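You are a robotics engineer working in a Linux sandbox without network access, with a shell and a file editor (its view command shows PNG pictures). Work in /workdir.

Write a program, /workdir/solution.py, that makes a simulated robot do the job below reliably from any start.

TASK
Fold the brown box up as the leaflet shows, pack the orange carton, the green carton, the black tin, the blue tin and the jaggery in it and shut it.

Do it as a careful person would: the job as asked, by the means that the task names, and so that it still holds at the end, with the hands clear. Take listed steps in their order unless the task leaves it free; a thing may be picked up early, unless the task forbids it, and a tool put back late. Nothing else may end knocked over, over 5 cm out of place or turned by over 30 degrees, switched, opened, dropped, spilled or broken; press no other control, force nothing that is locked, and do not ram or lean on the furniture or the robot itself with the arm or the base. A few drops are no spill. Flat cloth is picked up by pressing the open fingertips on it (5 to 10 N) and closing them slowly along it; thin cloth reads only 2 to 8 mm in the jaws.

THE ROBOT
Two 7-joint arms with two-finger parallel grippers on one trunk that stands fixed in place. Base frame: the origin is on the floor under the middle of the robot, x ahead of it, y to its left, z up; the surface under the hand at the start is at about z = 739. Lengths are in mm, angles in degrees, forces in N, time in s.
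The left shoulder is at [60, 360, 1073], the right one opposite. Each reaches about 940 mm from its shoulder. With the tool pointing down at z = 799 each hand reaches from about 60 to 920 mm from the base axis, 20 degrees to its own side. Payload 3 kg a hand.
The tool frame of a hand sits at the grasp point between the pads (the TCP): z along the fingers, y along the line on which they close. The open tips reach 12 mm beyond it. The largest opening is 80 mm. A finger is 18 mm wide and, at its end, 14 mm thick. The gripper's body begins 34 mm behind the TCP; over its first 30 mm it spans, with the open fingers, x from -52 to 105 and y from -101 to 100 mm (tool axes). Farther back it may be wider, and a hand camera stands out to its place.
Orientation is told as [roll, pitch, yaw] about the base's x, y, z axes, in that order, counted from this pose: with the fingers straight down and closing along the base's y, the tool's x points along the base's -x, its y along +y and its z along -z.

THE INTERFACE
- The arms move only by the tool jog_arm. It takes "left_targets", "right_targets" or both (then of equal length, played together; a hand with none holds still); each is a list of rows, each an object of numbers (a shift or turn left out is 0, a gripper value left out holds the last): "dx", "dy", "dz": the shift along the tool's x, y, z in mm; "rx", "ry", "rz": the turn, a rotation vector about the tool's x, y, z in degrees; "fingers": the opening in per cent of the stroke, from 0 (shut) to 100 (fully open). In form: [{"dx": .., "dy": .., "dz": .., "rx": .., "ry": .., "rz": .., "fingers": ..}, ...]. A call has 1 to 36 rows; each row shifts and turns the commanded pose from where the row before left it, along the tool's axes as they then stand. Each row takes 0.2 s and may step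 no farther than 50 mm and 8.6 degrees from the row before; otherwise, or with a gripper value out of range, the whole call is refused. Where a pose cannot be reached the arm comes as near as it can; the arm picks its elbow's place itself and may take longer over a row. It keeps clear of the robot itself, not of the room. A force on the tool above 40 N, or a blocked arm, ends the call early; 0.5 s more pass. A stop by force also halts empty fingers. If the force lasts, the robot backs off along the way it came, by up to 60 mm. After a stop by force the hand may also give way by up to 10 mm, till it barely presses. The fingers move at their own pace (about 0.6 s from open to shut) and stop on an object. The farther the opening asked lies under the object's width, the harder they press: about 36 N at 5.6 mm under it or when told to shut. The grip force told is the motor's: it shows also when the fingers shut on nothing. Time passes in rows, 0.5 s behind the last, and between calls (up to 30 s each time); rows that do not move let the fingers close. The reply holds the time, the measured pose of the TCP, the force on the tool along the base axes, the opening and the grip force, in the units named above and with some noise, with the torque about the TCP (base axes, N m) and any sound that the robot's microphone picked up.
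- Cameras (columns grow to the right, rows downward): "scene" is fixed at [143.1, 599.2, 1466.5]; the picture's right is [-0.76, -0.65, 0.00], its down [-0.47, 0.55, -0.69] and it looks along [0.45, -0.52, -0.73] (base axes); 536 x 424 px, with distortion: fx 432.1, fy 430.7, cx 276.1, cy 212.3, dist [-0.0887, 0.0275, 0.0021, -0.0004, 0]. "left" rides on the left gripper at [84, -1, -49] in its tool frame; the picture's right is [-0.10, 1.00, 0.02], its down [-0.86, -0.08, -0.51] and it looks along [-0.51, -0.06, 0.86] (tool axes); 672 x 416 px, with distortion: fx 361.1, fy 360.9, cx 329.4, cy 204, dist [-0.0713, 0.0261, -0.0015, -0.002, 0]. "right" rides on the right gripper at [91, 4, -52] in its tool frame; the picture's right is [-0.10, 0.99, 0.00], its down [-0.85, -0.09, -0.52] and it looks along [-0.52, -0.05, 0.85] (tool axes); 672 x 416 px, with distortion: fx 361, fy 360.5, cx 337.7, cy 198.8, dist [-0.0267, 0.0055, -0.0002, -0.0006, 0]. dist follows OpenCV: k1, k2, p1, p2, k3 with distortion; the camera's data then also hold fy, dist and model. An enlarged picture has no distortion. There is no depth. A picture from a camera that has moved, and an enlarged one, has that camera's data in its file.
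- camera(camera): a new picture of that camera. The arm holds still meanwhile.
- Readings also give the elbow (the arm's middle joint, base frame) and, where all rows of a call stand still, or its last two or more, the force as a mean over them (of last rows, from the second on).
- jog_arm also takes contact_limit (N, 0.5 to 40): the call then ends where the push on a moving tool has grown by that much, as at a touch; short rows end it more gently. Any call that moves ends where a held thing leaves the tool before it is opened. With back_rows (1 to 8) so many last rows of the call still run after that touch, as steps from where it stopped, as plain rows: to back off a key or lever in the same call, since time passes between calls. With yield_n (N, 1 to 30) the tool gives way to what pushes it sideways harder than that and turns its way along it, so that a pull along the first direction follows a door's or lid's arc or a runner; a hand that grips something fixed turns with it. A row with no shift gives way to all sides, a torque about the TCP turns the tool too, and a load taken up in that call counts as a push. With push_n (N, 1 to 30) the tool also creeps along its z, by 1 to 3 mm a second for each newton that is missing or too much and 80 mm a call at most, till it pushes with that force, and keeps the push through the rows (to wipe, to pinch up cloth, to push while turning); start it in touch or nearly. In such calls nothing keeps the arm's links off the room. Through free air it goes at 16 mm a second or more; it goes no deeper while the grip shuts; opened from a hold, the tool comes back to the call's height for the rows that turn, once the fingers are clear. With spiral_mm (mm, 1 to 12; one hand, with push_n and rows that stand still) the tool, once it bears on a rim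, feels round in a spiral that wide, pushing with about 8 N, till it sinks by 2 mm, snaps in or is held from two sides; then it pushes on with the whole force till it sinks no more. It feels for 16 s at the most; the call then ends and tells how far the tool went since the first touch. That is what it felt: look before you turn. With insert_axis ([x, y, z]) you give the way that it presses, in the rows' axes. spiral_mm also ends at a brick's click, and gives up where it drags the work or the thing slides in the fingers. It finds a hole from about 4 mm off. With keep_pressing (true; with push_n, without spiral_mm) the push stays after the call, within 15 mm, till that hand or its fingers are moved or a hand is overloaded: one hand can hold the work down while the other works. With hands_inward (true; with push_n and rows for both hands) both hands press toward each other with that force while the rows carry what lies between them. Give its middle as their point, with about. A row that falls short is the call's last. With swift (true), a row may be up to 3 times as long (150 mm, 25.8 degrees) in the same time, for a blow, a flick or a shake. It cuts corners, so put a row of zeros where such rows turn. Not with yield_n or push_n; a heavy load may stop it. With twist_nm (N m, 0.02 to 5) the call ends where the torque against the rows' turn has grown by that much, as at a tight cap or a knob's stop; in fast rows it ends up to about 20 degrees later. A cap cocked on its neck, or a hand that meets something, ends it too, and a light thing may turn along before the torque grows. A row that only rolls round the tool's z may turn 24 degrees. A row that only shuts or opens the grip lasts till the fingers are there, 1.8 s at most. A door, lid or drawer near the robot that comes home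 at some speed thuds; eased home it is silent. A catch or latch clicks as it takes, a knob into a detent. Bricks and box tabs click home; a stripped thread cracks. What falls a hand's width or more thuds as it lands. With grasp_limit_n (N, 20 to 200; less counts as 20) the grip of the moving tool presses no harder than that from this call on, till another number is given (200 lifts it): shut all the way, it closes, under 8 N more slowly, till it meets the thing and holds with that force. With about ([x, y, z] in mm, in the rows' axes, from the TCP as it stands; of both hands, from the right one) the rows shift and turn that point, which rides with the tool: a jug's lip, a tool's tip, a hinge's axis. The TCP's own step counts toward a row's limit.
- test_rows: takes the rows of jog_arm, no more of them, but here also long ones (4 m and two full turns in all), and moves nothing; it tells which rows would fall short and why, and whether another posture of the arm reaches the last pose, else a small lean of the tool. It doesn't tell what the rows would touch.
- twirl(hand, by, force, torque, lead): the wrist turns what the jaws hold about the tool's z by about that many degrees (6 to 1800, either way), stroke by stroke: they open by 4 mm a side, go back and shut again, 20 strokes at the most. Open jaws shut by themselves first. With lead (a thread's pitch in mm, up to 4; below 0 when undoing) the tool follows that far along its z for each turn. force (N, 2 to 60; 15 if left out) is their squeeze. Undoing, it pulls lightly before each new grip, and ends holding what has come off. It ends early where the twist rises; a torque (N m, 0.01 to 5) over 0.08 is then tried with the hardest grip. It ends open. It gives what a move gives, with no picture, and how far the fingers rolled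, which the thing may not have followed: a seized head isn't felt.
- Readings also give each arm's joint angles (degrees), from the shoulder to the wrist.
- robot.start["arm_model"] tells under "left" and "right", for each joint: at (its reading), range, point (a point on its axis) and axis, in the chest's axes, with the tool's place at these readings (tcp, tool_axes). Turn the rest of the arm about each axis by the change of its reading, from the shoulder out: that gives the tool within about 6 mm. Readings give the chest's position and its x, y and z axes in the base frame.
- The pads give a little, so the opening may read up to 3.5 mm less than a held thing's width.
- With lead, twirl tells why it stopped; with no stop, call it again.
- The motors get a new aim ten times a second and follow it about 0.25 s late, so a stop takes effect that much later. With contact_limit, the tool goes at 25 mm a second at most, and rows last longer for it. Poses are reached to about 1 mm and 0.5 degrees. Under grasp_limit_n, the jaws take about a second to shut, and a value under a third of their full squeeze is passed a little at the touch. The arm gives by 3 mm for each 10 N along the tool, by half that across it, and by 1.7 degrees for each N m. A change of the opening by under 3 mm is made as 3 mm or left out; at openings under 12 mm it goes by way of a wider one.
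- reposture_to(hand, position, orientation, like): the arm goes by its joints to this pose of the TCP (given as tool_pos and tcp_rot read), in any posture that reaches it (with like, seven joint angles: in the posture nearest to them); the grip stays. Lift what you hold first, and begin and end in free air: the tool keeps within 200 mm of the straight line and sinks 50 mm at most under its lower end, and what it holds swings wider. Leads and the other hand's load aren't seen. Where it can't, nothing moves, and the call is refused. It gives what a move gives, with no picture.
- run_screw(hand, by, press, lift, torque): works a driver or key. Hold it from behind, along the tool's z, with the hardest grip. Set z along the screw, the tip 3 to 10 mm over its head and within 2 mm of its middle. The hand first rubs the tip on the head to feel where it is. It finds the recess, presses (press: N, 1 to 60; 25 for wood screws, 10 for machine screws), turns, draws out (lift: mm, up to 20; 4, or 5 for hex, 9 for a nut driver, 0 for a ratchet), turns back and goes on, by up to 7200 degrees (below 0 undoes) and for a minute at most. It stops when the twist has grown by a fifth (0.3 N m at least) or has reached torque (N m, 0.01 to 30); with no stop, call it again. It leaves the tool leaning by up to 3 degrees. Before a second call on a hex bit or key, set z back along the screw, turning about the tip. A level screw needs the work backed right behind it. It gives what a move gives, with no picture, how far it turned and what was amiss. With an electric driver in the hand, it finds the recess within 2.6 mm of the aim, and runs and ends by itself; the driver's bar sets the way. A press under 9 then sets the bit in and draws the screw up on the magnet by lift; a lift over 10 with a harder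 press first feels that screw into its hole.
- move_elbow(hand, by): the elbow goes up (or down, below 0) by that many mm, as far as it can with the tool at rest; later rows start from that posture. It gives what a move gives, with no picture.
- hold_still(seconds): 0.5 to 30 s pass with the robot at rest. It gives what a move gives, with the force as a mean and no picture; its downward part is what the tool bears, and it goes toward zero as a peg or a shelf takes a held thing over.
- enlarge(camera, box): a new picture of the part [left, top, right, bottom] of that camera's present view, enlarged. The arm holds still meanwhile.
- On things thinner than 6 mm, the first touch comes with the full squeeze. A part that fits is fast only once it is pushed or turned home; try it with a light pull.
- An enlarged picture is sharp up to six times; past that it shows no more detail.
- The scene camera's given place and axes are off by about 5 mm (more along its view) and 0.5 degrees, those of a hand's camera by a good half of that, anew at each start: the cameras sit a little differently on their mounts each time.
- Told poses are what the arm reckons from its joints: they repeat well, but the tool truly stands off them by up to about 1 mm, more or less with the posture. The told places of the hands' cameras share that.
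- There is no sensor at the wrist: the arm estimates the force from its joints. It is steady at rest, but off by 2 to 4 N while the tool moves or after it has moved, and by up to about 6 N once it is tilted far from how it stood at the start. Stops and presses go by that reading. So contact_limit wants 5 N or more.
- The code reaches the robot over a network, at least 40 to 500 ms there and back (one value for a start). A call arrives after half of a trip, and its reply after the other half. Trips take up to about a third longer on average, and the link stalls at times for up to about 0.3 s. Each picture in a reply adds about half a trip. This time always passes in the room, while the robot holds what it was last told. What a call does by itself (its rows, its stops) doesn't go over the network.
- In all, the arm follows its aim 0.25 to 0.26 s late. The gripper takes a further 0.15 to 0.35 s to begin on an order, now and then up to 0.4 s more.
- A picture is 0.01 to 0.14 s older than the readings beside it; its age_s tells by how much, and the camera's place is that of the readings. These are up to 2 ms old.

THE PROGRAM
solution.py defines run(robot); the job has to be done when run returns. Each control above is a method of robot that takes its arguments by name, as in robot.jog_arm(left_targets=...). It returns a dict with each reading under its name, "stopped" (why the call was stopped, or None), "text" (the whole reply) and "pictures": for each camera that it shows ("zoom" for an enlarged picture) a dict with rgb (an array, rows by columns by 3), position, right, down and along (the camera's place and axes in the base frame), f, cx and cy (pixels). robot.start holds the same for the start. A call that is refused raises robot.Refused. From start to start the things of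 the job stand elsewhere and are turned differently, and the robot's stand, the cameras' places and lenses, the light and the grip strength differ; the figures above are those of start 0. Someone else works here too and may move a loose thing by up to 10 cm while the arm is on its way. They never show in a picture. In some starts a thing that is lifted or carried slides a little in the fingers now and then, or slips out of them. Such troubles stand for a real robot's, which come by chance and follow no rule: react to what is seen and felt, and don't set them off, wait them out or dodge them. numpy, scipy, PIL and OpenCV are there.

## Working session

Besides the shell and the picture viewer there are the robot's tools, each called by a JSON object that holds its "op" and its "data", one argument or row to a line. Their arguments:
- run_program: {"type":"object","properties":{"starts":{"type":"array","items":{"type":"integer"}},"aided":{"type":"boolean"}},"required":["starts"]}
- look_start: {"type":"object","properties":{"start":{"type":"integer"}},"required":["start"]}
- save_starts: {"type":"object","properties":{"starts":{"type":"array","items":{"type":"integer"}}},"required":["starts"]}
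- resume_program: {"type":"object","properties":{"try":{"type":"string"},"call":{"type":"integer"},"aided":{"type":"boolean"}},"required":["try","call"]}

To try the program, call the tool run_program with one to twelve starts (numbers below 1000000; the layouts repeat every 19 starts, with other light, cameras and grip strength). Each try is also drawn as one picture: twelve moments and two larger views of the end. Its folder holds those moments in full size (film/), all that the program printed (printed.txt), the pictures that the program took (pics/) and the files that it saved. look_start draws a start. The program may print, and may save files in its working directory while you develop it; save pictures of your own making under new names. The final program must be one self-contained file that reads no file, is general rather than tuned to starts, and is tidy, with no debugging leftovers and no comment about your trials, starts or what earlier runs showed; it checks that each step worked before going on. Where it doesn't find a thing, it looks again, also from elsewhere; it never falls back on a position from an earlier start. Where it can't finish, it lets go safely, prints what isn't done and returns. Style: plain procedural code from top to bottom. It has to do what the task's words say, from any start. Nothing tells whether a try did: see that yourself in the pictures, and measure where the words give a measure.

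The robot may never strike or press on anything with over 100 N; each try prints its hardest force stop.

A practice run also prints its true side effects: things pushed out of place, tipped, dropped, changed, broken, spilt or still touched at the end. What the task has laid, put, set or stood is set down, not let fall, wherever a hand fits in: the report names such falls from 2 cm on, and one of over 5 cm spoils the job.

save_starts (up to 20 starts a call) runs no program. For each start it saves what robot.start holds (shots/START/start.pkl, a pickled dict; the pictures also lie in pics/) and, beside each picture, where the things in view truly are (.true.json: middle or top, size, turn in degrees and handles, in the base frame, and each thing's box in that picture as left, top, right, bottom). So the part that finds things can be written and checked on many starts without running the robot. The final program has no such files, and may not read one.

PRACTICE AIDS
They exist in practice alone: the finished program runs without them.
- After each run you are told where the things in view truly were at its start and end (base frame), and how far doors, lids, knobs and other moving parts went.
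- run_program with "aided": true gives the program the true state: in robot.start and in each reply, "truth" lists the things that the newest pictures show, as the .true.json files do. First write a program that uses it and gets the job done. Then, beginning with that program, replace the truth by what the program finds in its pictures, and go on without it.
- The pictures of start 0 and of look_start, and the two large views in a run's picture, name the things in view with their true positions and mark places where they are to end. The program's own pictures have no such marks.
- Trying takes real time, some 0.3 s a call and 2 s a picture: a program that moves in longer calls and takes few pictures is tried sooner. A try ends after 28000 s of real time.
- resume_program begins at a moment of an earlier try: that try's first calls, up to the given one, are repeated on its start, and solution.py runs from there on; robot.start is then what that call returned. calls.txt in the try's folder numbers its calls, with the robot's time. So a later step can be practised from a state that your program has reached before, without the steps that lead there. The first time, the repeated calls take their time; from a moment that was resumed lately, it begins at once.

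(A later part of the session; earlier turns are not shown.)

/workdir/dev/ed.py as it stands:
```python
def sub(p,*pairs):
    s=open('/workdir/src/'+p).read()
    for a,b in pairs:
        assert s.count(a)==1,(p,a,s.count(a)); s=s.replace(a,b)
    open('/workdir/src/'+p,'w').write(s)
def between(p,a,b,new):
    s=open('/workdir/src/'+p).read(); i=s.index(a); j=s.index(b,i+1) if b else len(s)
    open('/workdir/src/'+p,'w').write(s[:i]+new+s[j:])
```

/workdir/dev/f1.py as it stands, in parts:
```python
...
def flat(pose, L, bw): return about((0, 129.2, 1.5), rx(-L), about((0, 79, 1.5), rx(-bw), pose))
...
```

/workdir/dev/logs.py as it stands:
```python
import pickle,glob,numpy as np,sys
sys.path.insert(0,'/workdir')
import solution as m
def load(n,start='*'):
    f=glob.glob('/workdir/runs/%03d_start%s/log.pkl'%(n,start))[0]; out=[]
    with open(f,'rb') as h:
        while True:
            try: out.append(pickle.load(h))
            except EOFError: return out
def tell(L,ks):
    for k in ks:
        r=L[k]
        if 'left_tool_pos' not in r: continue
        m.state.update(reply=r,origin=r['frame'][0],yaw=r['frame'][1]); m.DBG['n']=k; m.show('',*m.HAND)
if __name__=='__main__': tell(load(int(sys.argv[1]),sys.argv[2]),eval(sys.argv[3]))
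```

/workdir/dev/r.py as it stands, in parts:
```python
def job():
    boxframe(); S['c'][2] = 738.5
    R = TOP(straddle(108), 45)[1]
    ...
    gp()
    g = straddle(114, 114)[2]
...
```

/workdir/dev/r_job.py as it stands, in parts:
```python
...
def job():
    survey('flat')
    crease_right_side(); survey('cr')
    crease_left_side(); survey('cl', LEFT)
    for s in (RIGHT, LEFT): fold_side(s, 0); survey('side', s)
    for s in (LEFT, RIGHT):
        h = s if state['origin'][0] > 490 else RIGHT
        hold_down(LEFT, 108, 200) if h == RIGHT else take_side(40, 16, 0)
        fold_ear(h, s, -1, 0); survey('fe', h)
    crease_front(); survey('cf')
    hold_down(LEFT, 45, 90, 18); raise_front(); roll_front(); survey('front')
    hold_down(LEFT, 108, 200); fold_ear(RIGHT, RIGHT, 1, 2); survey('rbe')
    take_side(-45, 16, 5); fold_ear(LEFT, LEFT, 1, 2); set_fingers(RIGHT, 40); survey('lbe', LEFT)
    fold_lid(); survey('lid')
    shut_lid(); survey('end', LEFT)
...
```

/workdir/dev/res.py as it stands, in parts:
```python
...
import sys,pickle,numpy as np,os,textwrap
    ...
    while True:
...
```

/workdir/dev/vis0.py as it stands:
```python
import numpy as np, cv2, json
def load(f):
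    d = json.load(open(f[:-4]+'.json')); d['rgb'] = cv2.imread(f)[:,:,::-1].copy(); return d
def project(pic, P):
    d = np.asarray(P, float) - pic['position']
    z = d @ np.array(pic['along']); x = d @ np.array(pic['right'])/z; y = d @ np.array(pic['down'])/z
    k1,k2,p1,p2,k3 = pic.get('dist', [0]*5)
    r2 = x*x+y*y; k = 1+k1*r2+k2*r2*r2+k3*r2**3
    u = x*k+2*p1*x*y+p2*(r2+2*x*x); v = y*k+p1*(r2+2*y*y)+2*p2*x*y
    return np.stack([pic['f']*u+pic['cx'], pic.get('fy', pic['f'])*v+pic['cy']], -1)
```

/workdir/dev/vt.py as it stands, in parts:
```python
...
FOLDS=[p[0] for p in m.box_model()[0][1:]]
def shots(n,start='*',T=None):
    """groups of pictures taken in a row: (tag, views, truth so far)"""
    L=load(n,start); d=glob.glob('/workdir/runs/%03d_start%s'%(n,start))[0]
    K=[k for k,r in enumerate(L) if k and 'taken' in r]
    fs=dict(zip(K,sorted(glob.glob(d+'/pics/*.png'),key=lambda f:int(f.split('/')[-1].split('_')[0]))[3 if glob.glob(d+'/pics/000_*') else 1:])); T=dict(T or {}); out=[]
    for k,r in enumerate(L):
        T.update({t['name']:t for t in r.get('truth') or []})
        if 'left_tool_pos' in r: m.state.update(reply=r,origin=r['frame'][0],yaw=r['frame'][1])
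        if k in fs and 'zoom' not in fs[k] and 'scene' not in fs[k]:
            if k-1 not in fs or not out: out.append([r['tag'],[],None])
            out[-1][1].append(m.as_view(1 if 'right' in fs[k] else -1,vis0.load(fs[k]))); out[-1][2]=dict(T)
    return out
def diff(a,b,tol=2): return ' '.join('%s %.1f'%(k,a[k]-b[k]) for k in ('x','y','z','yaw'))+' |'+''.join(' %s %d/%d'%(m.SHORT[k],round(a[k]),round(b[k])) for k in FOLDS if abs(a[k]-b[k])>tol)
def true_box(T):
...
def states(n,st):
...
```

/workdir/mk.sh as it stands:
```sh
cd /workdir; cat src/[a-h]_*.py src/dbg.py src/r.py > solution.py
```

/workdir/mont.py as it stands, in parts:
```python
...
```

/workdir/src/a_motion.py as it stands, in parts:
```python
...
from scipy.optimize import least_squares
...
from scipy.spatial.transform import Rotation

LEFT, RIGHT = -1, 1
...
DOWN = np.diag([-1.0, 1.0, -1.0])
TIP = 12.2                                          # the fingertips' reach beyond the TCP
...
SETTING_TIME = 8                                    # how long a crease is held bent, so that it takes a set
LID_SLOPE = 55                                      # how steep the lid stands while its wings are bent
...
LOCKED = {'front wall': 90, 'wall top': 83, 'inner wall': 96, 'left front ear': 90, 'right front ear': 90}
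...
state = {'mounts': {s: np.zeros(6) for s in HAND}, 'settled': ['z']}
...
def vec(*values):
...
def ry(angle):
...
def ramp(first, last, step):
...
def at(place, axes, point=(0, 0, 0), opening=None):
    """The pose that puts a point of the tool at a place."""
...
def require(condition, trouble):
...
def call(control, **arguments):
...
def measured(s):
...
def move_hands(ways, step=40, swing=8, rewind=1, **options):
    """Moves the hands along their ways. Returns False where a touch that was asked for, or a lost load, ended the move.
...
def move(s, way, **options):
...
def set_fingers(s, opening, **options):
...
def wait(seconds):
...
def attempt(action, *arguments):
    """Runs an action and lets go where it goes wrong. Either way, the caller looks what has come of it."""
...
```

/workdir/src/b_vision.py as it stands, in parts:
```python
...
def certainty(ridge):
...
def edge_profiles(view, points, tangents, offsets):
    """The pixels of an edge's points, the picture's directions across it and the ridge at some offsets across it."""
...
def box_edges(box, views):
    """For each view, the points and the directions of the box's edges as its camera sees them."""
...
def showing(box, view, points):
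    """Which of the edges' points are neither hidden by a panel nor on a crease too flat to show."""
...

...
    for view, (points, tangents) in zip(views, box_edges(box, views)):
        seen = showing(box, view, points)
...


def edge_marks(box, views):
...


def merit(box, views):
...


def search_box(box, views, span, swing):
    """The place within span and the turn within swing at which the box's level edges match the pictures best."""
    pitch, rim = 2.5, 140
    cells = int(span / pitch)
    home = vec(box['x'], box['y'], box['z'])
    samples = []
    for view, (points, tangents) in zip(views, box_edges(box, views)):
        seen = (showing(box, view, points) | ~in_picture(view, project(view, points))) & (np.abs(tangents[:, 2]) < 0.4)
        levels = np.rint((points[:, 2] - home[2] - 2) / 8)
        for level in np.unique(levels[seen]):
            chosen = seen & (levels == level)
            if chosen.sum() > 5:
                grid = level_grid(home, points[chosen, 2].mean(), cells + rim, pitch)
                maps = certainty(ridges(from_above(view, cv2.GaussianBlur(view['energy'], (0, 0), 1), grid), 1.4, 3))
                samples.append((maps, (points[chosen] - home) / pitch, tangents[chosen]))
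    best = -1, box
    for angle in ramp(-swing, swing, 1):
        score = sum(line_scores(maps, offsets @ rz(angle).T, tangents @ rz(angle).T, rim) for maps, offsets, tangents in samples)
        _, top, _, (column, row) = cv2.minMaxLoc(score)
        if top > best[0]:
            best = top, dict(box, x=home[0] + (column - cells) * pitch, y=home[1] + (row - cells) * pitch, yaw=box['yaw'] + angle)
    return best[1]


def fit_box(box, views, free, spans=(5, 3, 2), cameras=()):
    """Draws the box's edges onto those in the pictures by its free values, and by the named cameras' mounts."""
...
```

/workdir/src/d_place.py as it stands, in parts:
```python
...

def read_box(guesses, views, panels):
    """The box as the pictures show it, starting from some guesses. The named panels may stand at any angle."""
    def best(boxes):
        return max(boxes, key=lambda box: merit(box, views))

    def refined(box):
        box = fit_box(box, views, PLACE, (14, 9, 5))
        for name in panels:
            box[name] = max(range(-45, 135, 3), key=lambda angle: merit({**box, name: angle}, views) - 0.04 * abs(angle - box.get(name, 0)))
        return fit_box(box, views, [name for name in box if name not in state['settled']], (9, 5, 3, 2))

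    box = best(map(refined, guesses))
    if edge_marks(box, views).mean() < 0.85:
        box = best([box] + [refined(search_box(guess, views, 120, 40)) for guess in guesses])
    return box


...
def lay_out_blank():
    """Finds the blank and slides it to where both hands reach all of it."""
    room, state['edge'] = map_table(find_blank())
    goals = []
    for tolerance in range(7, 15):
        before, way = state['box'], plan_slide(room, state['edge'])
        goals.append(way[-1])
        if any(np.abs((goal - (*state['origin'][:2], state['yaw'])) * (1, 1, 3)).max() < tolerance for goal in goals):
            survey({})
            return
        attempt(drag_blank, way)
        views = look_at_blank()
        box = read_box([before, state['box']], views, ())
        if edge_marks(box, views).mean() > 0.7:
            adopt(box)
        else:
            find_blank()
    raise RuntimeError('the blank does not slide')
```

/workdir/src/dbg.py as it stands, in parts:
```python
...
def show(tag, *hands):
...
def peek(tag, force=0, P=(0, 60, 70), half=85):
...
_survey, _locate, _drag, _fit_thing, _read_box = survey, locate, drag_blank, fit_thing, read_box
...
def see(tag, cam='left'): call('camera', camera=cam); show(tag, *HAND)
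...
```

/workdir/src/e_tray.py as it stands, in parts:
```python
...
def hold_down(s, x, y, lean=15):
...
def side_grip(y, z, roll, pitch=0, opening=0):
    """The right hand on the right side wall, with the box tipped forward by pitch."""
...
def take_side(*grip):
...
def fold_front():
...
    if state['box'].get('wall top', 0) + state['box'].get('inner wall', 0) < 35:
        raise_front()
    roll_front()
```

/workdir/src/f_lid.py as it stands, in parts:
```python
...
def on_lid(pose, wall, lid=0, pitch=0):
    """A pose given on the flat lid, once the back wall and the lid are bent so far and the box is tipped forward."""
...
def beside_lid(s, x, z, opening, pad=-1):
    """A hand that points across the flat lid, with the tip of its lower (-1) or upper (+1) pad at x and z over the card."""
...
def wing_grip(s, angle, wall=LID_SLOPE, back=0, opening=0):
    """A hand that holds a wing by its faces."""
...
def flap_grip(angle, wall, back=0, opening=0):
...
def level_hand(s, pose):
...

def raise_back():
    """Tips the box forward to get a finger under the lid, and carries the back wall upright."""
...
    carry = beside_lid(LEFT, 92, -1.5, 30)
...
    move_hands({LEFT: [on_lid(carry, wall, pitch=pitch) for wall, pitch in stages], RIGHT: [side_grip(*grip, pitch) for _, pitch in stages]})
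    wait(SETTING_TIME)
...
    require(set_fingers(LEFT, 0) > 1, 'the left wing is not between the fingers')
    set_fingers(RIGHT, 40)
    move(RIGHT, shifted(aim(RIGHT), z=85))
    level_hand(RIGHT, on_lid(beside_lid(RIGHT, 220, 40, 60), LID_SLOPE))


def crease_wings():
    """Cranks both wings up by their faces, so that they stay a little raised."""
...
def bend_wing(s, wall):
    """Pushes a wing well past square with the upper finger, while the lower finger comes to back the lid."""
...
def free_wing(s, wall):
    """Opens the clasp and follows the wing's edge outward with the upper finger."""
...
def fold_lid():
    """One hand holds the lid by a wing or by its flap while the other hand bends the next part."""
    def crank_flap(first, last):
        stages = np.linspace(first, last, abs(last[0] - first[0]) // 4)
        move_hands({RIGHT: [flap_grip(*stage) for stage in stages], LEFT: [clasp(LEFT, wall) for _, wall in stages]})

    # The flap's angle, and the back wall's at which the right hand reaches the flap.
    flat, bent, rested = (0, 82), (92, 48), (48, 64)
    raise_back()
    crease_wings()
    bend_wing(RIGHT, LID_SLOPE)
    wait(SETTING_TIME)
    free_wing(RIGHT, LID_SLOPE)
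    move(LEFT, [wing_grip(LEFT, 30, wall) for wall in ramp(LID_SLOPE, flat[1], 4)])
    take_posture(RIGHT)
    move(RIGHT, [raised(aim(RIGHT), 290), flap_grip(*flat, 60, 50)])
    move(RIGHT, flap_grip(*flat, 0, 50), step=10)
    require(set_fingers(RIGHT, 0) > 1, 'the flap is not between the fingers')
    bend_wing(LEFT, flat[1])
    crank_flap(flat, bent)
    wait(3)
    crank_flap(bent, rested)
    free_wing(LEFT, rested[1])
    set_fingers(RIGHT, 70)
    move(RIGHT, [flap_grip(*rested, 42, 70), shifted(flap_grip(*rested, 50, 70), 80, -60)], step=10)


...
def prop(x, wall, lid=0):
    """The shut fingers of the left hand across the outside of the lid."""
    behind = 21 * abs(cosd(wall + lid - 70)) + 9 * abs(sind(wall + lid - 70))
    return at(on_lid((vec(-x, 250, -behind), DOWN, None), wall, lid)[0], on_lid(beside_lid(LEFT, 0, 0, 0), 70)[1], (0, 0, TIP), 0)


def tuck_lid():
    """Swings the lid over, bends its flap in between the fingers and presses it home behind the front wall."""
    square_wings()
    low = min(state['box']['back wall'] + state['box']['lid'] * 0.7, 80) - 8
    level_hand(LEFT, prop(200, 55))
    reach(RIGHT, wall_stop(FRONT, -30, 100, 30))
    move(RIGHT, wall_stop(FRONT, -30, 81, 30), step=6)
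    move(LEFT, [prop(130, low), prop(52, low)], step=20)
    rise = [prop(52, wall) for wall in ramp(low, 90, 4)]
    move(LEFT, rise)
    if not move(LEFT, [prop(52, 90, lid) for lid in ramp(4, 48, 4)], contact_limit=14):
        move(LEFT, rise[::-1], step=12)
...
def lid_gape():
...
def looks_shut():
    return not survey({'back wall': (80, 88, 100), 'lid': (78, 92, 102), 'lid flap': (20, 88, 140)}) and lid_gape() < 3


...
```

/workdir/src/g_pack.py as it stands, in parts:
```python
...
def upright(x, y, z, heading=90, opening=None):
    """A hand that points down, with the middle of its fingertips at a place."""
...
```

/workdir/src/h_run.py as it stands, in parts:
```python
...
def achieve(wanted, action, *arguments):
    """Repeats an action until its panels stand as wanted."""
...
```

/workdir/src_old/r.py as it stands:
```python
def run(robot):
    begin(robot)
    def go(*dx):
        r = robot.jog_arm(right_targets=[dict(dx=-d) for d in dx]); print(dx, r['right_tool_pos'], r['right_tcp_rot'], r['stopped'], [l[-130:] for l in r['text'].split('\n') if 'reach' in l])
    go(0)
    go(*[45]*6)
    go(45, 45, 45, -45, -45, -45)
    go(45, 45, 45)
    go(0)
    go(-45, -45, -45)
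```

```bash
cd /workdir/dev && python - <<'E'
from ed import *
between('b_vision.py','def edge_marks(','def search_box(','''def sightings(box, views):
    """For each view, the pixels of the edge points that should show, and how surely each is there in the picture."""
    for view, (points, tangents) in zip(views, box_edges(box, views)):
        seen = showing(box, view, points)
        pixels, _, profiles = edge_profiles(view, points[seen], tangents[seen], (-1.5, 0, 1.5))
        yield pixels, certainty((profiles * (0.6, 1, 0.6)).max(axis=1))


def edge_marks(box, views):
    return np.concatenate([marks for _, marks in sightings(box, views)])


def merit(box, views):
    """How much of the pictures a box explains. Edges that fall together in a picture count once."""
    return sum(((marks - 0.35) / np.exp(-cdist(pixels, pixels, 'sqeuclidean') / 60).sum(axis=1)).sum()
               for pixels, marks in sightings(box, views))


''')
sub('a_motion.py',("from scipy.spatial.transform","from scipy.spatial.distance import cdist\nfrom scipy.spatial.transform"))
sub('e_tray.py',("hold_down(LEFT, 45, 90, 18)","hold_down(LEFT, 45, 100, 18)"))
between('f_lid.py','def raise_back','    require(set_fingers(LEFT, 0)','''def raise_back():
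    """Tips the box forward to get a finger under the lid, and carries the back wall upright."""
    # With the palm down on the wall's edge, the box cannot turn between the fingers.
    take_side(-45, 2, 0)
    grip = (-45, measured(RIGHT)[0][2] - TIP + 1, 0)
    carry = beside_lid(LEFT, 92, -1.5, 30)
    slope = max(state['box'].get('back wall', 0), 38)
    tip = slope - state['box'].get('back wall', 0)
    move(RIGHT, [side_grip(*grip, pitch) for pitch in ramp(0, tip, 4)])
    entry = [on_lid(beside_lid(LEFT, x, -1.5 * tip - 10, 80), slope, pitch=tip) for x in (200, 92)]
    level_hand(LEFT, entry[0])
    move(LEFT, [entry[1], on_lid(carry, slope, pitch=tip)], step=15)
    stages = [(np.interp(k, (0, 7, 14), (slope, 56, 95)), np.interp(k, (0, 7), (tip, 0))) for k in range(15)]
    move_hands({LEFT: [on_lid(carry, wall, pitch=pitch) for wall, pitch in stages], RIGHT: [side_grip(*grip, pitch) for _, pitch in stages]})
    wait(SETTING_TIME)
    move(LEFT, [on_lid(carry, wall) for wall in ramp(90, LID_SLOPE, 5)] + [wing_grip(LEFT, 0, back=back, opening=13) for back in (-14, 0)])
''')
E
cd .. && sh mk.sh && cat > dev/surv.py <<'E'
"""re-reads every logged survey with the present code"""
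import sys; sys.path.insert(0,'/workdir/dev')
from vt import *
from multiprocessing import Pool
SH={'back wall':88,'lid':92,'lid flap':88}
def one(a):
    n,st=a; S=states(n,st); m.state['mounts']=S[-1][1]['mounts']; z=S[0][1]['box']['z']; out=[]; prev=None; cnt=0; lo=[]; hi=[]
    for tag,V,T in shots(n,st):
        if len(V)!=2 or V[0]['hand']==V[1]['hand'] or 'brown box' not in T: continue
        tb=dict(true_box(T),z=z)
        if tb['right side']<5: prev=tb; continue
        m.state['settled']=['z']+(list(m.LOCKED) if prev['front wall']>80 else [])
        exp={k:round(tb[k]/5)*5+3 for k in FOLDS if abs(tb[k]-prev.get(k,0))>6}
        if tb['lid']>80: exp=SH
        if not exp: continue
        if tb['lid']>80 and prev['lid']>80: continue
        b=m._read_box([dict(prev,**exp),prev],V,exp); cnt+=1
        if tb['lid']>80:
            hi.append('%.0f/%.0f g%.1f'%(m.merit(b,V),m.merit(prev,V),180-b['back wall']-b['lid']))
        else:
            bad=[k for k in exp if abs(b[k]-tb[k])>4 and k not in ('wall top','inner wall')]
            if bad or max(abs(b[k]-tb[k]) for k in m.PLACE)>2.5: out.append(diff(b,tb,4))
            if 'lid flap' in exp:
                c=m._read_box([dict(b,**SH)],V,SH) if 0 else m.fit_box(dict(b,**{'back wall':100,'lid':79,'lid flap':65}),V,list(SH))
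                lo.append('%.0f/%.0f'%(m.merit(b,V),m.merit(c,V)))
        prev=tb
    return st,cnt,'open/false',lo,'shut/false',hi,out
if __name__=='__main__':
    for r in Pool(2).imap(one,[(84,s) for s in (13,64,58,59,60)]+[(86,s) for s in (81,63,65,68,69,71,72,73,75)]): print(*r)
E
export OMP_NUM_THREADS=1; timeout 560 python dev/surv.py 2>&1 | cut -c1-250
```

```text
13 13 open/false ['17/32'] shut/false ['88/-17 g-0.9'] ['x 1.1 y 0.4 z 0.0 yaw 0.1 | FW -8/0 FL 118/50 LW 65/90 RW 118/97']
64 11 open/false ['24/45'] shut/false [] ['x 0.9 y -1.3 z 0.0 yaw -0.3 | FW -11/0 WT 74/83 IW 91/96 FL 120/48 LW 117/91 RW 119/95']
58 13 open/false ['20/46'] shut/false ['87/-28 g-1.0'] ['x 0.5 y -0.6 z 0.0 yaw 0.3 | FL 118/50 LW 123/94 RW 118/97']
59 12 open/false ['47/55'] shut/false ['87/-19 g-0.9'] ['x -2.5 y -1.0 z 0.0 yaw -0.1 |', 'x -2.7 y -0.9 z 0.0 yaw 0.3 |', 'x -3.3 y -1.1 z 0.0 yaw 0.6 | IW 88/96', 'x -0.9 y -0.5 z 0.0 yaw 0.7 | FL 113/49 LW 119/92 RW 118/94']
60 13 open/false ['15/30'] shut/false ['73/2 g-0.2'] ['x 0.3 y -0.3 z 0.0 yaw 0.5 | FW 5/0 FL 42/50 LFE 94/90 LW 65/94 RW 117/98']
81 13 open/false ['104/34'] shut/false [] []
63 12 open/false ['107/14'] shut/false ['134/133 g139.8'] ['x 7.7 y 6.5 z 0.0 yaw 0.2 | FL 1/50 LW 0/94 RW 1/99']
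65 13 open/false ['48/57'] shut/false ['80/-35 g-0.8'] ['x 0.3 y -1.6 z 0.0 yaw 0.2 | FL 113/49 LW 126/97 RW 121/95']
68 12 open/false ['137/65'] shut/false ['91/-14 g-0.6'] []
69 12 open/false ['36/16'] shut/false ['58/2 g139.8'] ['x -0.3 y -0.3 z 0.0 yaw -0.4 | WT 71/81 IW 90/98 LFE 96/90 RFE 95/90 RBE -26/94', 'x -0.9 y 0.9 z 0.0 yaw 0.4 | FW -6/0 WT 74/81 IW 92/98 LFE 96/90 LBE 90/95 RFE 96/90', 'x 0.4 y 5.7 z 0.0 yaw -
71 11 open/false ['53/24'] shut/false ['52/0 g139.7'] ['x -2.0 y 0.9 z 0.0 yaw 0.2 | RS 16/91 RFE -2/-30 RBE -1/-30', 'x -1.0 y 1.5 z 0.0 yaw 0.3 | RS 90/85', 'x 3.8 y 5.0 z 0.0 yaw 0.5 | FL 2/49 LW 1/92 RBE 99/93 RW -1/97']
72 12 open/false ['22/51'] shut/false ['98/24 g-9.0'] ['x 1.3 y 0.5 z 0.0 yaw -0.7 | FL 115/50 LW 120/98 RW 120/97']
73 13 open/false ['89/31'] shut/false ['76/-22 g-0.4'] []
75 13 open/false ['47/53'] shut/false ['79/-32 g-0.3'] ['x -0.6 y 0.4 z 0.0 yaw -0.4 | FL 117/49 LW 122/92 RW 119/98']
```

```bash
cd /workdir && cat dev/dry.py | cut -c1-260
```

```text
import os
import sys; sys.path.insert(0,'/workdir'); sys.path.insert(0,'/workdir/dev')
import io, contextlib
from fake import *
import solution as m
from multiprocessing import Pool
ALL=[(473,160,-76),(448,216,-76),(512,202,-86),(499,160,-77),(436,189,-75),(444,157,-75),(532,174,-78),(529,207,-85),(444,189,-72),(448,216,-73)]
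def go(a):
    m.DBG['log']='/dev/null'; f=Fake((a[0],a[1],740),a[2]); out=[]
    def mark(t):
        w=f.w; s=f.tell()
        if w['gap'][0]<(14 if w['gap'][1:]==(8,8) else 30) or w['lim'][0]<6 or 'SHORT' in s: out.append(t+' '+s)
    def survey(e):
        t=''.join(m.SHORT[k] for k in list(e)[-2:]); mark(t)
        for s in (1,-1): m.withdraw(s)
        m.move_hands({s: [(l * (s, 1, 1), m.outward(s), 80) for l in m.LOOKOUTS[:int(os.environ.get('NL',1))]] for s in m.HAND}); m.state['box'].update({k:v[1] for k,v in e.items()}); mark(t+'w')
    m.mark=mark; m.require=lambda *a: None; m.survey=survey
    with contextlib.redirect_stdout(io.StringIO()):
        m.begin(f,edge=(m.vec(a[0]-75,a[1],0),m.vec(1,0,0))); m.true_frame(); m.move_hands({s: m.post(530,170-165*s,250,90*s) for s in m.HAND}); survey({}); exec(sys.argv[2] if len(sys.argv)>2 else 'fold_box(); shut_box()', vars(m))
    return '%s %s'%(a,' | '.join(out))
if __name__=='__main__':
    with Pool(2) as p: print('\n'.join(p.map(go,eval(sys.argv[1]))))
```

```bash
cd /workdir && sed -i "s/out.append(\[r\['tag'\],\[\],None\])/out.append([k,[],None])/" dev/vt.py && cat > dev/surv.py <<'E'
"""re-reads every logged survey with the present code, against what the run itself read"""
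import sys; sys.path.insert(0,'/workdir/dev')
from vt import *
from multiprocessing import Pool
SH={'back wall':88,'lid':92,'lid flap':88}
full=lambda b: dict({k:0 for k in FOLDS},**b)
def one(a):
    n,st=a; S=states(n,st); m.state['mounts']=S[-1][1]['mounts']; out=[]; cnt=0; lo=[]; hi=[]; G=[g for g in shots(n,st) if len(g[1])==2]
    for (_,p),(k,s) in zip(S,S[1:]):
        prev,tb=p['box'],s['box']; V=[g for g in G if g[0]<k][-1][1]
        m.state['settled']=['z']+(list(m.LOCKED) if prev.get('front wall',0)>80 else [])
        exp={k:round(tb[k]/5)*5+3 for k in tb if k in FOLDS and abs(tb[k]-prev.get(k,0))>6}
        shut=tb.get('lid',0)>70
        if shut: exp=SH
        if not exp or prev.get('lid',0)>70: continue
        b=m._read_box([dict(prev,**exp),prev],V,exp); cnt+=1
        if shut: hi.append('%.0f/%.0f g%.1f'%(m.merit(b,V),m.merit(prev,V),180-b['back wall']-b['lid']))
        else:
            bad=[k for k in exp if abs(b[k]-tb[k])>4 and k not in ('wall top','inner wall')]
            if bad or max(abs(b[k]-tb[k]) for k in m.PLACE)>2.5: out.append(diff(full(b),full(tb),4))
            if 'lid flap' in exp:
                c=m.fit_box(dict(b,**{'back wall':100,'lid':79,'lid flap':65}),V,list(SH))
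                lo.append('%.0f/%.0f'%(m.merit(b,V),m.merit(c,V)))
    return st,cnt,'open/false',lo,'shut/false',hi,out
if __name__=='__main__':
    for r in Pool(2).imap(one,[(84,s) for s in (13,64,58,59,60)]+[(86,s) for s in (81,63,65,68,69,71,72,73,75)]): print(*r)
E
export OMP_NUM_THREADS=1; timeout 560 python dev/surv.py 2>&1 | cut -c1-200; for s in 63 69 71; do ls runs/086_start$s/pics | grep -c "scene.png"; done
```

```text
13 13 open/false ['143/49'] shut/false ['132/133 g140.2'] ['x 0.5 y 0.2 z 0.0 yaw -0.0 | RW 97/61']
64 11 open/false ['118/48'] shut/false [] []
58 13 open/false ['143/58'] shut/false ['88/-29 g-1.0'] ['x 0.2 y 0.1 z 0.0 yaw -0.0 | LBE 93/99']
59 12 open/false ['136/55'] shut/false ['87/-19 g-0.8'] []
60 12 open/false ['112/48'] shut/false ['73/4 g-0.2'] []
81 13 open/false ['131/39'] shut/false ['105/104 g152.5'] ['x -0.1 y -0.1 z 0.0 yaw 0.0 | WT 79/83 IW 84/96 LFE 84/90']
63 13 open/false ['107/14'] shut/false ['134/134 g139.8'] ['x 0.8 y 0.3 z 0.0 yaw -0.2 | LBE -34/93', 'x 7.8 y 6.6 z 0.0 yaw -0.0 | BW 0/40 FL 2/47 LW 0/94 RW 1/63']
65 12 open/false ['123/56'] shut/false ['80/-25 g-0.8'] []
68 12 open/false ['138/67'] shut/false ['93/-21 g-8.8'] []
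69 12 open/false ['49/16'] shut/false ['65/62 g139.9'] ['x -0.5 y 0.3 z 0.0 yaw 0.2 | FW 0/18 RS 84/90', 'x 0.0 y -0.4 z 0.0 yaw 0.0 | WT 77/83 IW 87/96 RBE -26/94', 'x 6.1 y -0.4 z 0.0 yaw 0.9 | FL 5
71 12 open/false ['73/40'] shut/false ['52/44 g139.6'] ['x -0.2 y -0.0 z 0.0 yaw -0.0 | RS 15/91 RFE -2/-30 RBE -3/-30', 'x -0.7 y 0.3 z 0.0 yaw -0.1 | RS 91/84', 'x 0.5 y -0.1 z 0.0 yaw 0.3 | LFE 113
72 12 open/false ['150/63'] shut/false ['98/9 g-9.0'] []
73 12 open/false ['116/50'] shut/false ['77/-31 g-0.4'] []
75 13 open/false ['129/52'] shut/false ['80/-34 g-8.6'] ['x -0.1 y 0.1 z 0.0 yaw -0.0 | RW 99/62']
1
1
1
```

```bash
cd /workdir && OMP_NUM_THREADS=1 python dev/dry.py ALL "fold_front(); survey({'front wall':(0,90,0)}); raise_back(); mark('rb')" | cut -c1-200
```

```text
(473, 160, -76) 
(448, 216, -76) 
(512, 202, -86) 
(499, 160, -77) 
(436, 189, -75) 
(444, 157, -75) 
(532, 174, -78) 
(529, 207, -85) 
(444, 189, -72) 
(448, 216, -73) 
```

```bash
cd /workdir && cat > dev/shut.py <<'E'
import sys; sys.path.insert(0,'/workdir/dev')
from vt import *
SH={'back wall':88,'lid':92,'lid flap':88}
for n,st in ((84,13),(86,68),(86,72),(86,75)):
    S=states(n,st); m.state['mounts']=S[-1][1]['mounts']; m.state['settled']=['z']+list(m.LOCKED); G=[g for g in shots(n,st) if len(g[1])==2]
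    i=[s['box'].get('lid',0)>70 for k,s in S].index(True); b0=S[i-1][1]['box']; g=[g for g in G if g[0]<S[i][0]][-1]; V=g[1]
    print(st,S[i][0],g[0],end=': ')
    for b in (S[i][1]['box'],m.fit_box(dict(b0,**SH),V,m.PLACE,(14,9,5)),m._read_box([dict(b0,**SH)],V,SH),m._read_box([b0],V,SH)):
        print('x%.0f BW%.0f L%.0f F%.0f m%.0f |'%(b['x'],b['back wall'],b['lid'],b['lid flap'],m.merit(b,V)),end=' ')
    print()
E
OMP_NUM_THREADS=1 python dev/shut.py
```

```text
13 539 497: x535 BW95 L86 F58 m3 | x530 BW88 L92 F88 m55 | x530 BW109 L90 F87 m70 | x530 BW41 L-1 F48 m132 | 
68 497 495: x472 BW88 L93 F50 m91 | x471 BW88 L92 F88 m90 | x472 BW88 L101 F87 m93 | x476 BW93 L87 F47 m75 | 
72 494 492: x467 BW87 L93 F47 m96 | x468 BW88 L92 F88 m93 | x467 BW87 L102 F87 m98 | x475 BW96 L85 F47 m86 | 
75 499 497: x450 BW96 L84 F59 m64 | x443 BW88 L92 F88 m78 | x443 BW87 L102 F87 m80 | x450 BW96 L84 F47 m68 | 
```

```bash
cd /workdir/dev && python - <<'E'
from ed import *
sub('d_place.py',("def read_box(guesses, views, panels):","def read_box(guesses, views, wanted):"),
("The named panels may stand at any angle.","The wanted panels may stand at any angle up to their most."),
("        for name in panels:\n","        for name, (_, _, most) in wanted.items():\n"),("range(-45, 135, 3)","range(-45, most, 3)"))
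sub('d_place.py',("views, ())","views, {})"))
sub('f_lid.py',("'lid': (78, 92, 102)","'lid': (78, 92, 99)"))
for f in ('shut.py','surv.py'):
    s=open(f).read().replace("V,SH)","V,W(SH))").replace("V,exp)","V,W(exp))").replace("SH={","W=lambda e: {k:(0,0,{'lid':99,'back wall':100}.get(k,120)) for k in e}\nSH={",1).replace("((84,13),","((84,58),(84,60),(86,65),(86,73),")
    open(f,'w').write(s)
E
cd .. && sh mk.sh && OMP_NUM_THREADS=1 python dev/shut.py; python dev/res.py 86 81 235 <<'E'
state['box'].update(LOCKED); state['settled'] += LOCKED
global wait
_w = wait
def wait(t): _w(t); see('w', 'right')
achieve({'back wall': (20, 42, 75), 'left lid wing': (15, 94, 120), 'right lid wing': (15, 94, 120), 'lid flap': (30, 49, 120)}, fold_lid); show('end')
E
```

```text
58 487 485: x487 BW95 L86 F63 m71 | x480 BW88 L92 F88 m84 | x479 BW87 L94 F87 m88 | x487 BW96 L85 F46 m80 | 
60 490 488: x472 BW95 L85 F54 m67 | x465 BW88 L92 F88 m70 | x465 BW87 L93 F87 m73 | x472 BW96 L84 F47 m66 | 
65 490 488: x503 BW95 L86 F60 m71 | x498 BW88 L92 F88 m79 | x498 BW88 L93 F86 m80 | x503 BW94 L86 F58 m71 | 
73 496 494: x469 BW87 L93 F49 m76 | x469 BW88 L92 F88 m75 | x469 BW87 L93 F86 m77 | x477 BW97 L84 F61 m60 | 
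68 497 495: x472 BW88 L93 F50 m91 | x471 BW88 L92 F88 m90 | x472 BW88 L93 F81 m92 | x476 BW93 L87 F47 m75 | 
72 494 492: x467 BW87 L93 F47 m96 | x468 BW88 L92 F88 m93 | x467 BW87 L94 F85 m96 | x475 BW96 L85 F47 m86 | 
75 499 497: x450 BW96 L84 F59 m64 | x443 BW88 L92 F88 m78 | x443 BW87 L93 F87 m79 | x450 BW96 L84 F47 m68 | 
```

{"op": "resume_program", "data": {
  "try": "086_start81",
  "call": 235,
  "aided": true
}}

```text
start 81: the program ran to its end; ended at 753 s after 59 calls; force stops 0; side effects: none; picture: runs/087_start81/film.png
truly, at the start (base frame, mm): brown box middle [405.0, 227.0, 744.0], turned -55.0 degrees; orange carton middle [591.0, -13.0, 761.0], turned -137.0 degrees; brown box inside top [406.0, 228.0, 745.0], turned -55.0 degrees; green carton middle [488.0, 5.0, 761.0], turned -163.0 degrees; black tin middle [492.0, -72.0, 761.0], turned 141.0 degrees; blue tin middle [605.0, -114.0, 761.0], turned -65.0 degrees; jaggery middle [570.0, -170.0, 761.0], turned 2.0 degrees; brown box back wall middle [490.0, 287.0, 744.0], turned to -0.0 degrees (shut 90.0, open 0.0); brown box right back ear middle [557.0, 192.0, 744.0], turned to 0.0 degrees (shut 90.0, open 0.0); brown box right side middle [472.0, 132.0, 744.0], turned to 0.0 degrees (shut 90.0, open 0.0); remedy board middle [552.0, -88.0, 747.0], turned 2.0 degrees; brown box lid middle [570.0, 345.0, 744.0], turned to 0.0 degrees (shut 90.0, open 0.0); brown box left back ear middle [422.0, 382.0, 744.0], turned to 0.0 degrees (shut 90.0, open 0.0); brown box right lid wing middle [634.0, 260.0, 744.0], turned to 0.0 degrees (shut 90.0, open 0.0); brown box left side middle [337.0, 322.0, 744.0], turned to 0.0 degrees (shut 90.0, open 0.0); brown box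 front wall middle [320.0, 166.0, 744.0], turned to -0.0 degrees (shut 90.0, open 0.0)
truly, at the end (base frame, mm): brown box middle [449.0, 214.0, 744.0], turned -76.0 degrees; orange carton middle [591.0, -13.0, 761.0], turned -137.0 degrees; brown box inside top [451.0, 215.0, 745.0], turned -76.0 degrees; green carton middle [488.0, 5.0, 761.0], turned -163.0 degrees; black tin middle [492.0, -72.0, 761.0], turned 141.0 degrees; blue tin middle [605.0, -114.0, 761.0], turned -65.0 degrees; jaggery middle [570.0, -170.0, 761.0], turned 2.0 degrees; brown box right lid wing middle [627.0, 171.0, 841.0], turned to 97.1 degrees (shut 90.0, open 0.0); brown box left lid wing middle [587.0, 336.0, 842.0], turned to 95.6 degrees (shut 90.0, open 0.0); brown box lid flap middle [671.0, 269.0, 894.0], turned to 48.7 degrees (shut 90.0, open 0.0); brown box right side middle [471.0, 126.0, 769.0], turned to 90.4 degrees (shut 90.0, open 0.0); brown box left side middle [427.0, 303.0, 769.0], turned to 90.5 degrees (shut 90.0, open 0.0); brown box right back ear middle [536.0, 170.0, 769.0], turned to 93.4 degrees (shut 90.0, open 0.0); brown box left back ear middle [506.0, 293.0, 769.0], turned to 93.6 degrees (shut 90.0, open 0.0); brown box lid middle [617.0, 256.0, 825.0], turned to 0.0 degrees (shut 90.0, open 0.0); brown box wall top middle [375.0, 196.0, 794.0], turned to 82.4 degrees (shut 90.0, open 0.0)
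truly, parts that move: brown box back wall turns from 90 (shut) to 0 (open) degrees: -0 at the start, -2 to 75.2 on the way, 40.8 at the end; brown box right back ear turns from 90 (shut) to 0 (open) degrees: 0 at the start, -55.1 to 157.9 on the way, 93.4 at the end; brown box right side turns from 90 (shut) to 0 (open) degrees: 0 at the start, 0 to 153.6 on the way, 90.4 at the end; brown box lid turns from 90 (shut) to 0 (open) degrees: 0 at the start, -0.8 to 9.2 on the way, 0 at the end; brown box left back ear turns from 90 (shut) to 0 (open) degrees: 0 at the start, -65.7 to 158.2 on the way, 93.6 at the end; brown box right lid wing turns from 90 (shut) to 0 (open) degrees: 0 at the start, 0 to 162.7 on the way, 97.1 at the end; brown box left side turns from 90 (shut) to 0 (open) degrees: 0 at the start, 0 to 156.9 on the way, 90.5 at the end; brown box front wall turns from 90 (shut) to 0 (open) degrees: -0 at the start, -0 to 90.6 on the way, 89.5 at the end
10 w: l(-103.7,52.5,148.1)F(-2,2,0)g30.1 r(92.5,-45.5,18.3)F(-1,-1,-2)g2.9 box(1,-1,3)y0t0 LS=90 RS=91 RBE=94 LBE=94 LFE=90 RFE=90 WT=82 IW=97 BW=-2 FW=90 LID=8
21 w: l(-100.3,139.6,142.4)F(-4,-2,1)g2.9 r(100.4,139.6,143.0)F(3,0,-2)g2.9 box(-1,-2,3)y-1t1 RS=90 BW=52 LW=69 LID=2 RW=67
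27 w: l(-117.6,151.9,133.5)F(-5,-0,-1)g2.9 r(57.7,159.1,125.7)F(3,4,1)g15.4 box(-1,-2,2)y-1t0 LW=32 RW=163
42 w: l(-57.5,174.3,114.6)F(-3,1,-1)g14.1 r(28.1,189.5,168.4)F(3,0,1)g2.9 box(3,-2,3)y-1t1 RBE=93 BW=46 LW=164 LID=1 FL=92 RW=97
59 end: box(0,-0,2)y0t0 BW=41 LW=96 LID=0 FL=49
```

```bash
cd /workdir && ls runs/087_start81/pics runs/087_start81/film | grep png | tr '\n' ' '; F=($(ls runs/087_start81/pics/*_right.png)); python mont.py /tmp/m.png 1 1 ${F[0]}
```

```text
00_0s.png 01_29s.png 02_63s.png 03_95s.png 04_121s.png 05_185s.png 06_234s.png 07_330s.png 08_409s.png 09_512s.png 10_712s.png 11_753s.png 280_right.png 291_right.png 303_right.png 310_right.png 326_right.png 343_left.png 344_right.png 
```

View /tmp/m.png

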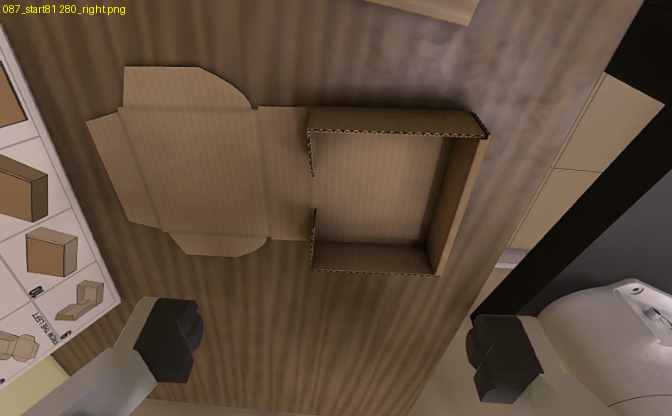

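```bash
cd /workdir && python dev/res.py 86 81 235 <<'E'
take_side(-45, 2, 0); show('took', RIGHT)
grip = (-45, measured(RIGHT)[0][2] - TIP + 1, 0)
carry = beside_lid(LEFT, 92, -1.5, 30); slope = tip = 38
move(RIGHT, [side_grip(*grip, pitch) for pitch in ramp(0, tip, 4)])
entry = [on_lid(beside_lid(LEFT, x, -1.5 * tip - 10, 80), slope, pitch=tip) for x in (200, 92)]
level_hand(LEFT, entry[0]); see('entry')
move(LEFT, [entry[1], on_lid(carry, slope, pitch=tip)], step=15)
stages = [(np.interp(k, (0, 7, 14), (slope, 56, 95)), np.interp(k, (0, 7), (tip, 0))) for k in range(15)]
for part in (stages[:8], stages[8:12], stages[12:]):
    move_hands({LEFT: [on_lid(carry, wall, pitch=pitch) for wall, pitch in part], RIGHT: [side_grip(*grip, pitch) for _, pitch in part]}); call('camera', camera='left'); peek('%d' % part[-1][0], 1)
E
```

```text
(no output)
```

{"op": "resume_program", "data": {
  "try": "086_start81",
  "call": 235,
  "aided": true
}}

```text
start 81: the program ran to its end; ended at 616 s after 18 calls; force stops 0; side effects: remedy box left dust is still touched; remedy box right side is still touched; picture: runs/088_start81/film.png
truly, at the start (base frame, mm): brown box middle [405.0, 227.0, 744.0], turned -55.0 degrees; orange carton middle [591.0, -13.0, 761.0], turned -137.0 degrees; brown box inside top [406.0, 228.0, 745.0], turned -55.0 degrees; green carton middle [488.0, 5.0, 761.0], turned -163.0 degrees; black tin middle [492.0, -72.0, 761.0], turned 141.0 degrees; blue tin middle [605.0, -114.0, 761.0], turned -65.0 degrees; jaggery middle [570.0, -170.0, 761.0], turned 2.0 degrees; brown box back wall middle [490.0, 287.0, 744.0], turned to -0.0 degrees (shut 90.0, open 0.0); brown box right back ear middle [557.0, 192.0,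 744.0], turned to 0.0 degrees (shut 90.0, open 0.0); brown box right side middle [472.0, 132.0, 744.0], turned to 0.0 degrees (shut 90.0, open 0.0); remedy board middle [552.0, -88.0, 747.0], turned 2.0 degrees; brown box lid middle [570.0, 345.0, 744.0], turned to 0.0 degrees (shut 90.0, open 0.0); brown box left back ear middle [422.0, 382.0, 744.0], turned to 0.0 degrees (shut 90.0, open 0.0); brown box right lid wing middle [634.0, 260.0, 744.0], turned to 0.0 degrees (shut 90.0, open 0.0); brown box left side middle [337.0, 322.0, 744.0], turned to 0.0 degrees (shut 90.0, open 0.0); brown box front wall middle [320.0, 166.0, 744.0], turned to -0.0 degrees (shut 90.0, open 0.0)
truly, at the end (base frame, mm): brown box middle [452.0, 217.0, 745.0], turned -76.0 degrees; orange carton middle [591.0, -13.0, 761.0], turned -137.0 degrees; brown box inside top [454.0, 218.0, 747.0], turned -76.0 degrees; green carton middle [488.0, 5.0, 761.0], turned -163.0 degrees; black tin middle [492.0, -72.0, 761.0], turned 141.0 degrees; blue tin middle [605.0, -114.0, 761.0], turned -65.0 degrees; jaggery middle [570.0, -170.0, 761.0], turned 2.0 degrees; brown box left lid wing middle [494.0, 336.0, 873.0], turned to -0.1 degrees (shut 90.0, open 0.0); brown box right front ear middle [394.0, 138.0, 769.0], turned to 89.6 degrees (shut 90.0, open 0.0); brown box right side middle [475.0, 129.0, 769.0], turned to 91.2 degrees (shut 90.0, open 0.0); brown box inner wall middle [383.0, 199.0, 772.0], turned to 96.7 degrees (shut 90.0, open 0.0); brown box front wall middle [376.0, 197.0, 771.0], turned to 89.5 degrees (shut 90.0, open 0.0); brown box wall top middle [379.0, 198.0, 796.0], turned to 82.4 degrees (shut 90.0, open 0.0); brown box lid middle [521.0, 233.0, 868.0],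 turned to 8.8 degrees (shut 90.0, open 0.0); brown box right back ear middle [540.0, 174.0, 769.0], turned to 93.9 degrees (shut 90.0, open 0.0); brown box left back ear middle [508.0, 297.0, 770.0], turned to 94.0 degrees (shut 90.0, open 0.0)
truly, parts that move: brown box back wall turns from 90 (shut) to 0 (open) degrees: -0 at the start, -8.5 to -0 on the way, -8.5 at the end; brown box right back ear turns from 90 (shut) to 0 (open) degrees: 0 at the start, 0 to 94 on the way, 93.9 at the end; brown box right side turns from 90 (shut) to 0 (open) degrees: 0 at the start, 0 to 91.5 on the way, 91.2 at the end; brown box lid turns from 90 (shut) to 0 (open) degrees: 0 at the start, 0 to 10.2 on the way, 8.8 at the end; brown box left back ear turns from 90 (shut) to 0 (open) degrees: 0 at the start, 0 to 94.1 on the way, 94 at the end; brown box right lid wing turns from 90 (shut) to 0 (open) degrees: 0 at the start, 0 to 1.3 on the way, 1.3 at the end; brown box left side turns from 90 (shut) to 0 (open) degrees: 0 at the start, 0 to 90.5 on the way, 90.5 at the end; brown box front wall turns from 90 (shut) to 0 (open) degrees: -0 at the start, -0 to 89.5 on the way, 89.5 at the end
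3 took: r(91.5,-45.0,17.6)F(-1,-1,10)g2.9 box(0,0,2)y0t0 LS=90 RS=91 RBE=94 LBE=94 WT=82 IW=97 FW=90 RW=1
7 entry: l(-211.6,178.0,168.5)F(-3,-1,-1)g79.4 r(93.2,-63.5,35.5)F(1,1,0)g2.9 box(1,-19,50)y0t38 RS=90 BW=-8 LW=-1
12 56: l(-104.6,150.6,131.7)F(-2,1,1)g30.1 r(92.2,-45.2,18.8)F(-1,-1,-2)g2.9 box(0,-1,5)y1t1 RS=92 LW=0 LID=10
15 78: l(-103.9,95.9,149.5)F(-3,2,-1)g30.1 r(92.8,-44.9,18.8)F(-1,-0,-1)g2.9 box(1,-1,4)y1t1 RS=91 LID=9
18 95: l(-104.1,52.2,147.9)F(-3,2,-0)g30.1 r(92.8,-45.0,18.6)F(-1,-2,1)g2.9 box(1,-1,3)y0t1
```

```bash
cd /workdir/dev && python - <<'E'
from ed import *
sub('f_lid.py',("""    return at(on_lid((vec(-x, 250, -behind), DOWN, None), wall, lid)[0], on_lid(beside_lid(LEFT, 0, 0, 0), 70)[1], (0, 0, TIP), 0)""",
"""    axes = ry(np.interp(wall, (15, 55), (22, 0))) @ on_lid(beside_lid(LEFT, 0, 0, 0), 70)[1]
    return at(on_lid((vec(-x, 250, -behind), DOWN, None), wall, lid)[0], axes, (0, 0, TIP), 0)"""),
("low = min(state['box']['back wall'] + state['box']['lid'] * 0.7, 80) - 8","low = np.clip(state['box']['back wall'] + state['box']['lid'] * 0.7 - 8, 15, 72)"),
("""    flat, bent, rested = (0, 82), (92, 48), (48, 64)
    raise_back()
    crease_wings()
    bend_wing(RIGHT, LID_SLOPE)
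    wait(SETTING_TIME)
    free_wing(RIGHT, LID_SLOPE)
""","""    flat, bent, rested = (0, 82), (92, 48), (48, 64)
    first = flat if state['box'].get('lid flap', 0) < 25 else rested
    raise_back()
    if state['box'].get('right lid wing', 0) < 50:
        crease_wings()
        bend_wing(RIGHT, LID_SLOPE)
        wait(SETTING_TIME)
        free_wing(RIGHT, LID_SLOPE)
"""),("ramp(LID_SLOPE, flat[1], 4)","ramp(LID_SLOPE, first[1], 4)"),("flap_grip(*flat, 60","flap_grip(*first, 60"),("flap_grip(*flat, 0","flap_grip(*first, 0"),("bend_wing(LEFT, flat[1])","bend_wing(LEFT, first[1])"),("crank_flap(flat, bent)","crank_flap(first, bent)"),
("def crank_flap(first, last):\n        stages = np.linspace(first, last, abs(last[0] - first[0]) // 4)","def crank_flap(start, end):\n        stages = np.linspace(start, end, abs(end[0] - start[0]) // 4)"))
sub('h_run.py',("'left lid wing': (15, 94, 120)","'left lid wing': (50, 94, 120)"))
s=open('res.py').read().replace("    try:\\n%s","    if state[\"box\"].get(\"front wall\",0)>84: state[\"box\"].update(LOCKED); state[\"settled\"] += LOCKED\\n    try:\\n%s"); open('res.py','w').write(s)
E
cd .. && : > src/r.py && sh mk.sh && for bw in 41 24; do OMP_NUM_THREADS=1 python dev/dry.py ALL "state['box'].update({'back wall':$bw,'lid':0,'left lid wing':95,'right lid wing':95}); tuck_lid(); mark('t')" | cut -c1-120 | grep gap; done; python dev/res.py 86 81 478 <<'E'
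attempt(tuck_lid); print(looks_shut(), lid_gape())
E
```

```text
(512, 202, -86) t gap  16(5,7) lim 23l2[-15  93  48] [ 10 -41 120]
(529, 207, -85) t gap  16(5,7) lim 22l2[-15  93  48] [ 10 -41 120]
(512, 202, -86) t gap  14(3,6) lim 23l2[-63 249  31] [-30 -93  37]
(529, 207, -85) t gap   4(3,6) lim 22l2[-63 249  31] [-30 -93  37]
```

{"op": "resume_program", "data": {
  "try": "086_start81",
  "call": 478,
  "aided": true
}}

```text
start 81: the program ran to its end; ended at 1198 s after 40 calls; force stops 0; side effects: none; picture: runs/089_start81/film.png
truly, at the start (base frame, mm): brown box middle [405.0, 227.0, 744.0], turned -55.0 degrees; orange carton middle [591.0, -13.0, 761.0], turned -137.0 degrees; brown box inside top [406.0, 228.0, 745.0], turned -55.0 degrees; green carton middle [488.0, 5.0, 761.0], turned -163.0 degrees; black tin middle [492.0, -72.0, 761.0], turned 141.0 degrees; blue tin middle [605.0, -114.0, 761.0], turned -65.0 degrees; jaggery middle [570.0, -170.0, 761.0], turned 2.0 degrees; brown box back wall middle [490.0, 287.0, 744.0], turned to -0.0 degrees (shut 90.0, open 0.0); brown box right back ear middle [557.0, 192.0, 744.0], turned to 0.0 degrees (shut 90.0, open 0.0); brown box right side middle [472.0, 132.0, 744.0], turned to 0.0 degrees (shut 90.0, open 0.0); remedy board middle [552.0, -88.0, 747.0], turned 2.0 degrees; brown box lid middle [570.0, 345.0, 744.0], turned to 0.0 degrees (shut 90.0, open 0.0); brown box left back ear middle [422.0, 382.0, 744.0], turned to 0.0 degrees (shut 90.0, open 0.0); brown box right lid wing middle [634.0, 260.0, 744.0], turned to 0.0 degrees (shut 90.0, open 0.0); brown box left side middle [337.0, 322.0, 744.0], turned to 0.0 degrees (shut 90.0, open 0.0); brown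 box front wall middle [320.0, 166.0, 744.0], turned to -0.0 degrees (shut 90.0, open 0.0)
truly, at the end (base frame, mm): brown box right lid wing middle [445.0, 127.0, 782.0], turned to 91.1 degrees (shut 90.0, open 0.0); brown box left lid wing middle [405.0, 295.0, 782.0], turned to 93.4 degrees (shut 90.0, open 0.0); brown box lid middle [430.0, 212.0, 800.0], turned to 87.8 degrees (shut 90.0, open 0.0); brown box right side middle [444.0, 122.0, 769.0], turned to 90.4 degrees (shut 90.0, open 0.0); brown box left side middle [401.0, 299.0, 769.0], turned to 90.5 degrees (shut 90.0, open 0.0); brown box back wall middle [500.0, 229.0, 769.0], turned to 87.1 degrees (shut 90.0, open 0.0); brown box wall top middle [348.0, 193.0, 794.0], turned to 83.0 degrees (shut 90.0, open 0.0); brown box lid flap middle [357.0, 195.0, 786.0], turned to 90.5 degrees (shut 90.0, open 0.0); brown box inner wall middle [352.0, 193.0, 770.0], turned to 96.1 degrees (shut 90.0, open 0.0); brown box front wall middle [345.0, 192.0, 769.0], turned to 89.5 degrees (shut 90.0, open 0.0); remedy board middle [552.0, -88.0, 747.0], turned 2.0 degrees
truly, parts that move: brown box back wall turns from 90 (shut) to 0 (open) degrees: -0 at the start, -5.4 to 90.6 on the way, 87.1 at the end; brown box right back ear turns from 90 (shut) to 0 (open) degrees: 0 at the start, 0 to 94 on the way, 89.4 at the end; brown box right side turns from 90 (shut) to 0 (open) degrees: 0 at the start, 0 to 90.8 on the way, 90.4 at the end; brown box lid turns from 90 (shut) to 0 (open) degrees: 0 at the start, -2.4 to 88 on the way, 87.8 at the end; brown box left back ear turns from 90 (shut) to 0 (open) degrees: 0 at the start, 0 to 94.1 on the way, 89.4 at the end; brown box right lid wing turns from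 90 (shut) to 0 (open) degrees: 0 at the start, 0 to 165.2 on the way, 91.1 at the end; brown box left side turns from 90 (shut) to 0 (open) degrees: 0 at the start, 0 to 90.5 on the way, 90.5 at the end; brown box front wall turns from 90 (shut) to 0 (open) degrees: -0 at the start, -0 to 89.8 on the way, 89.5 at the end
False 4.229575782392615
```

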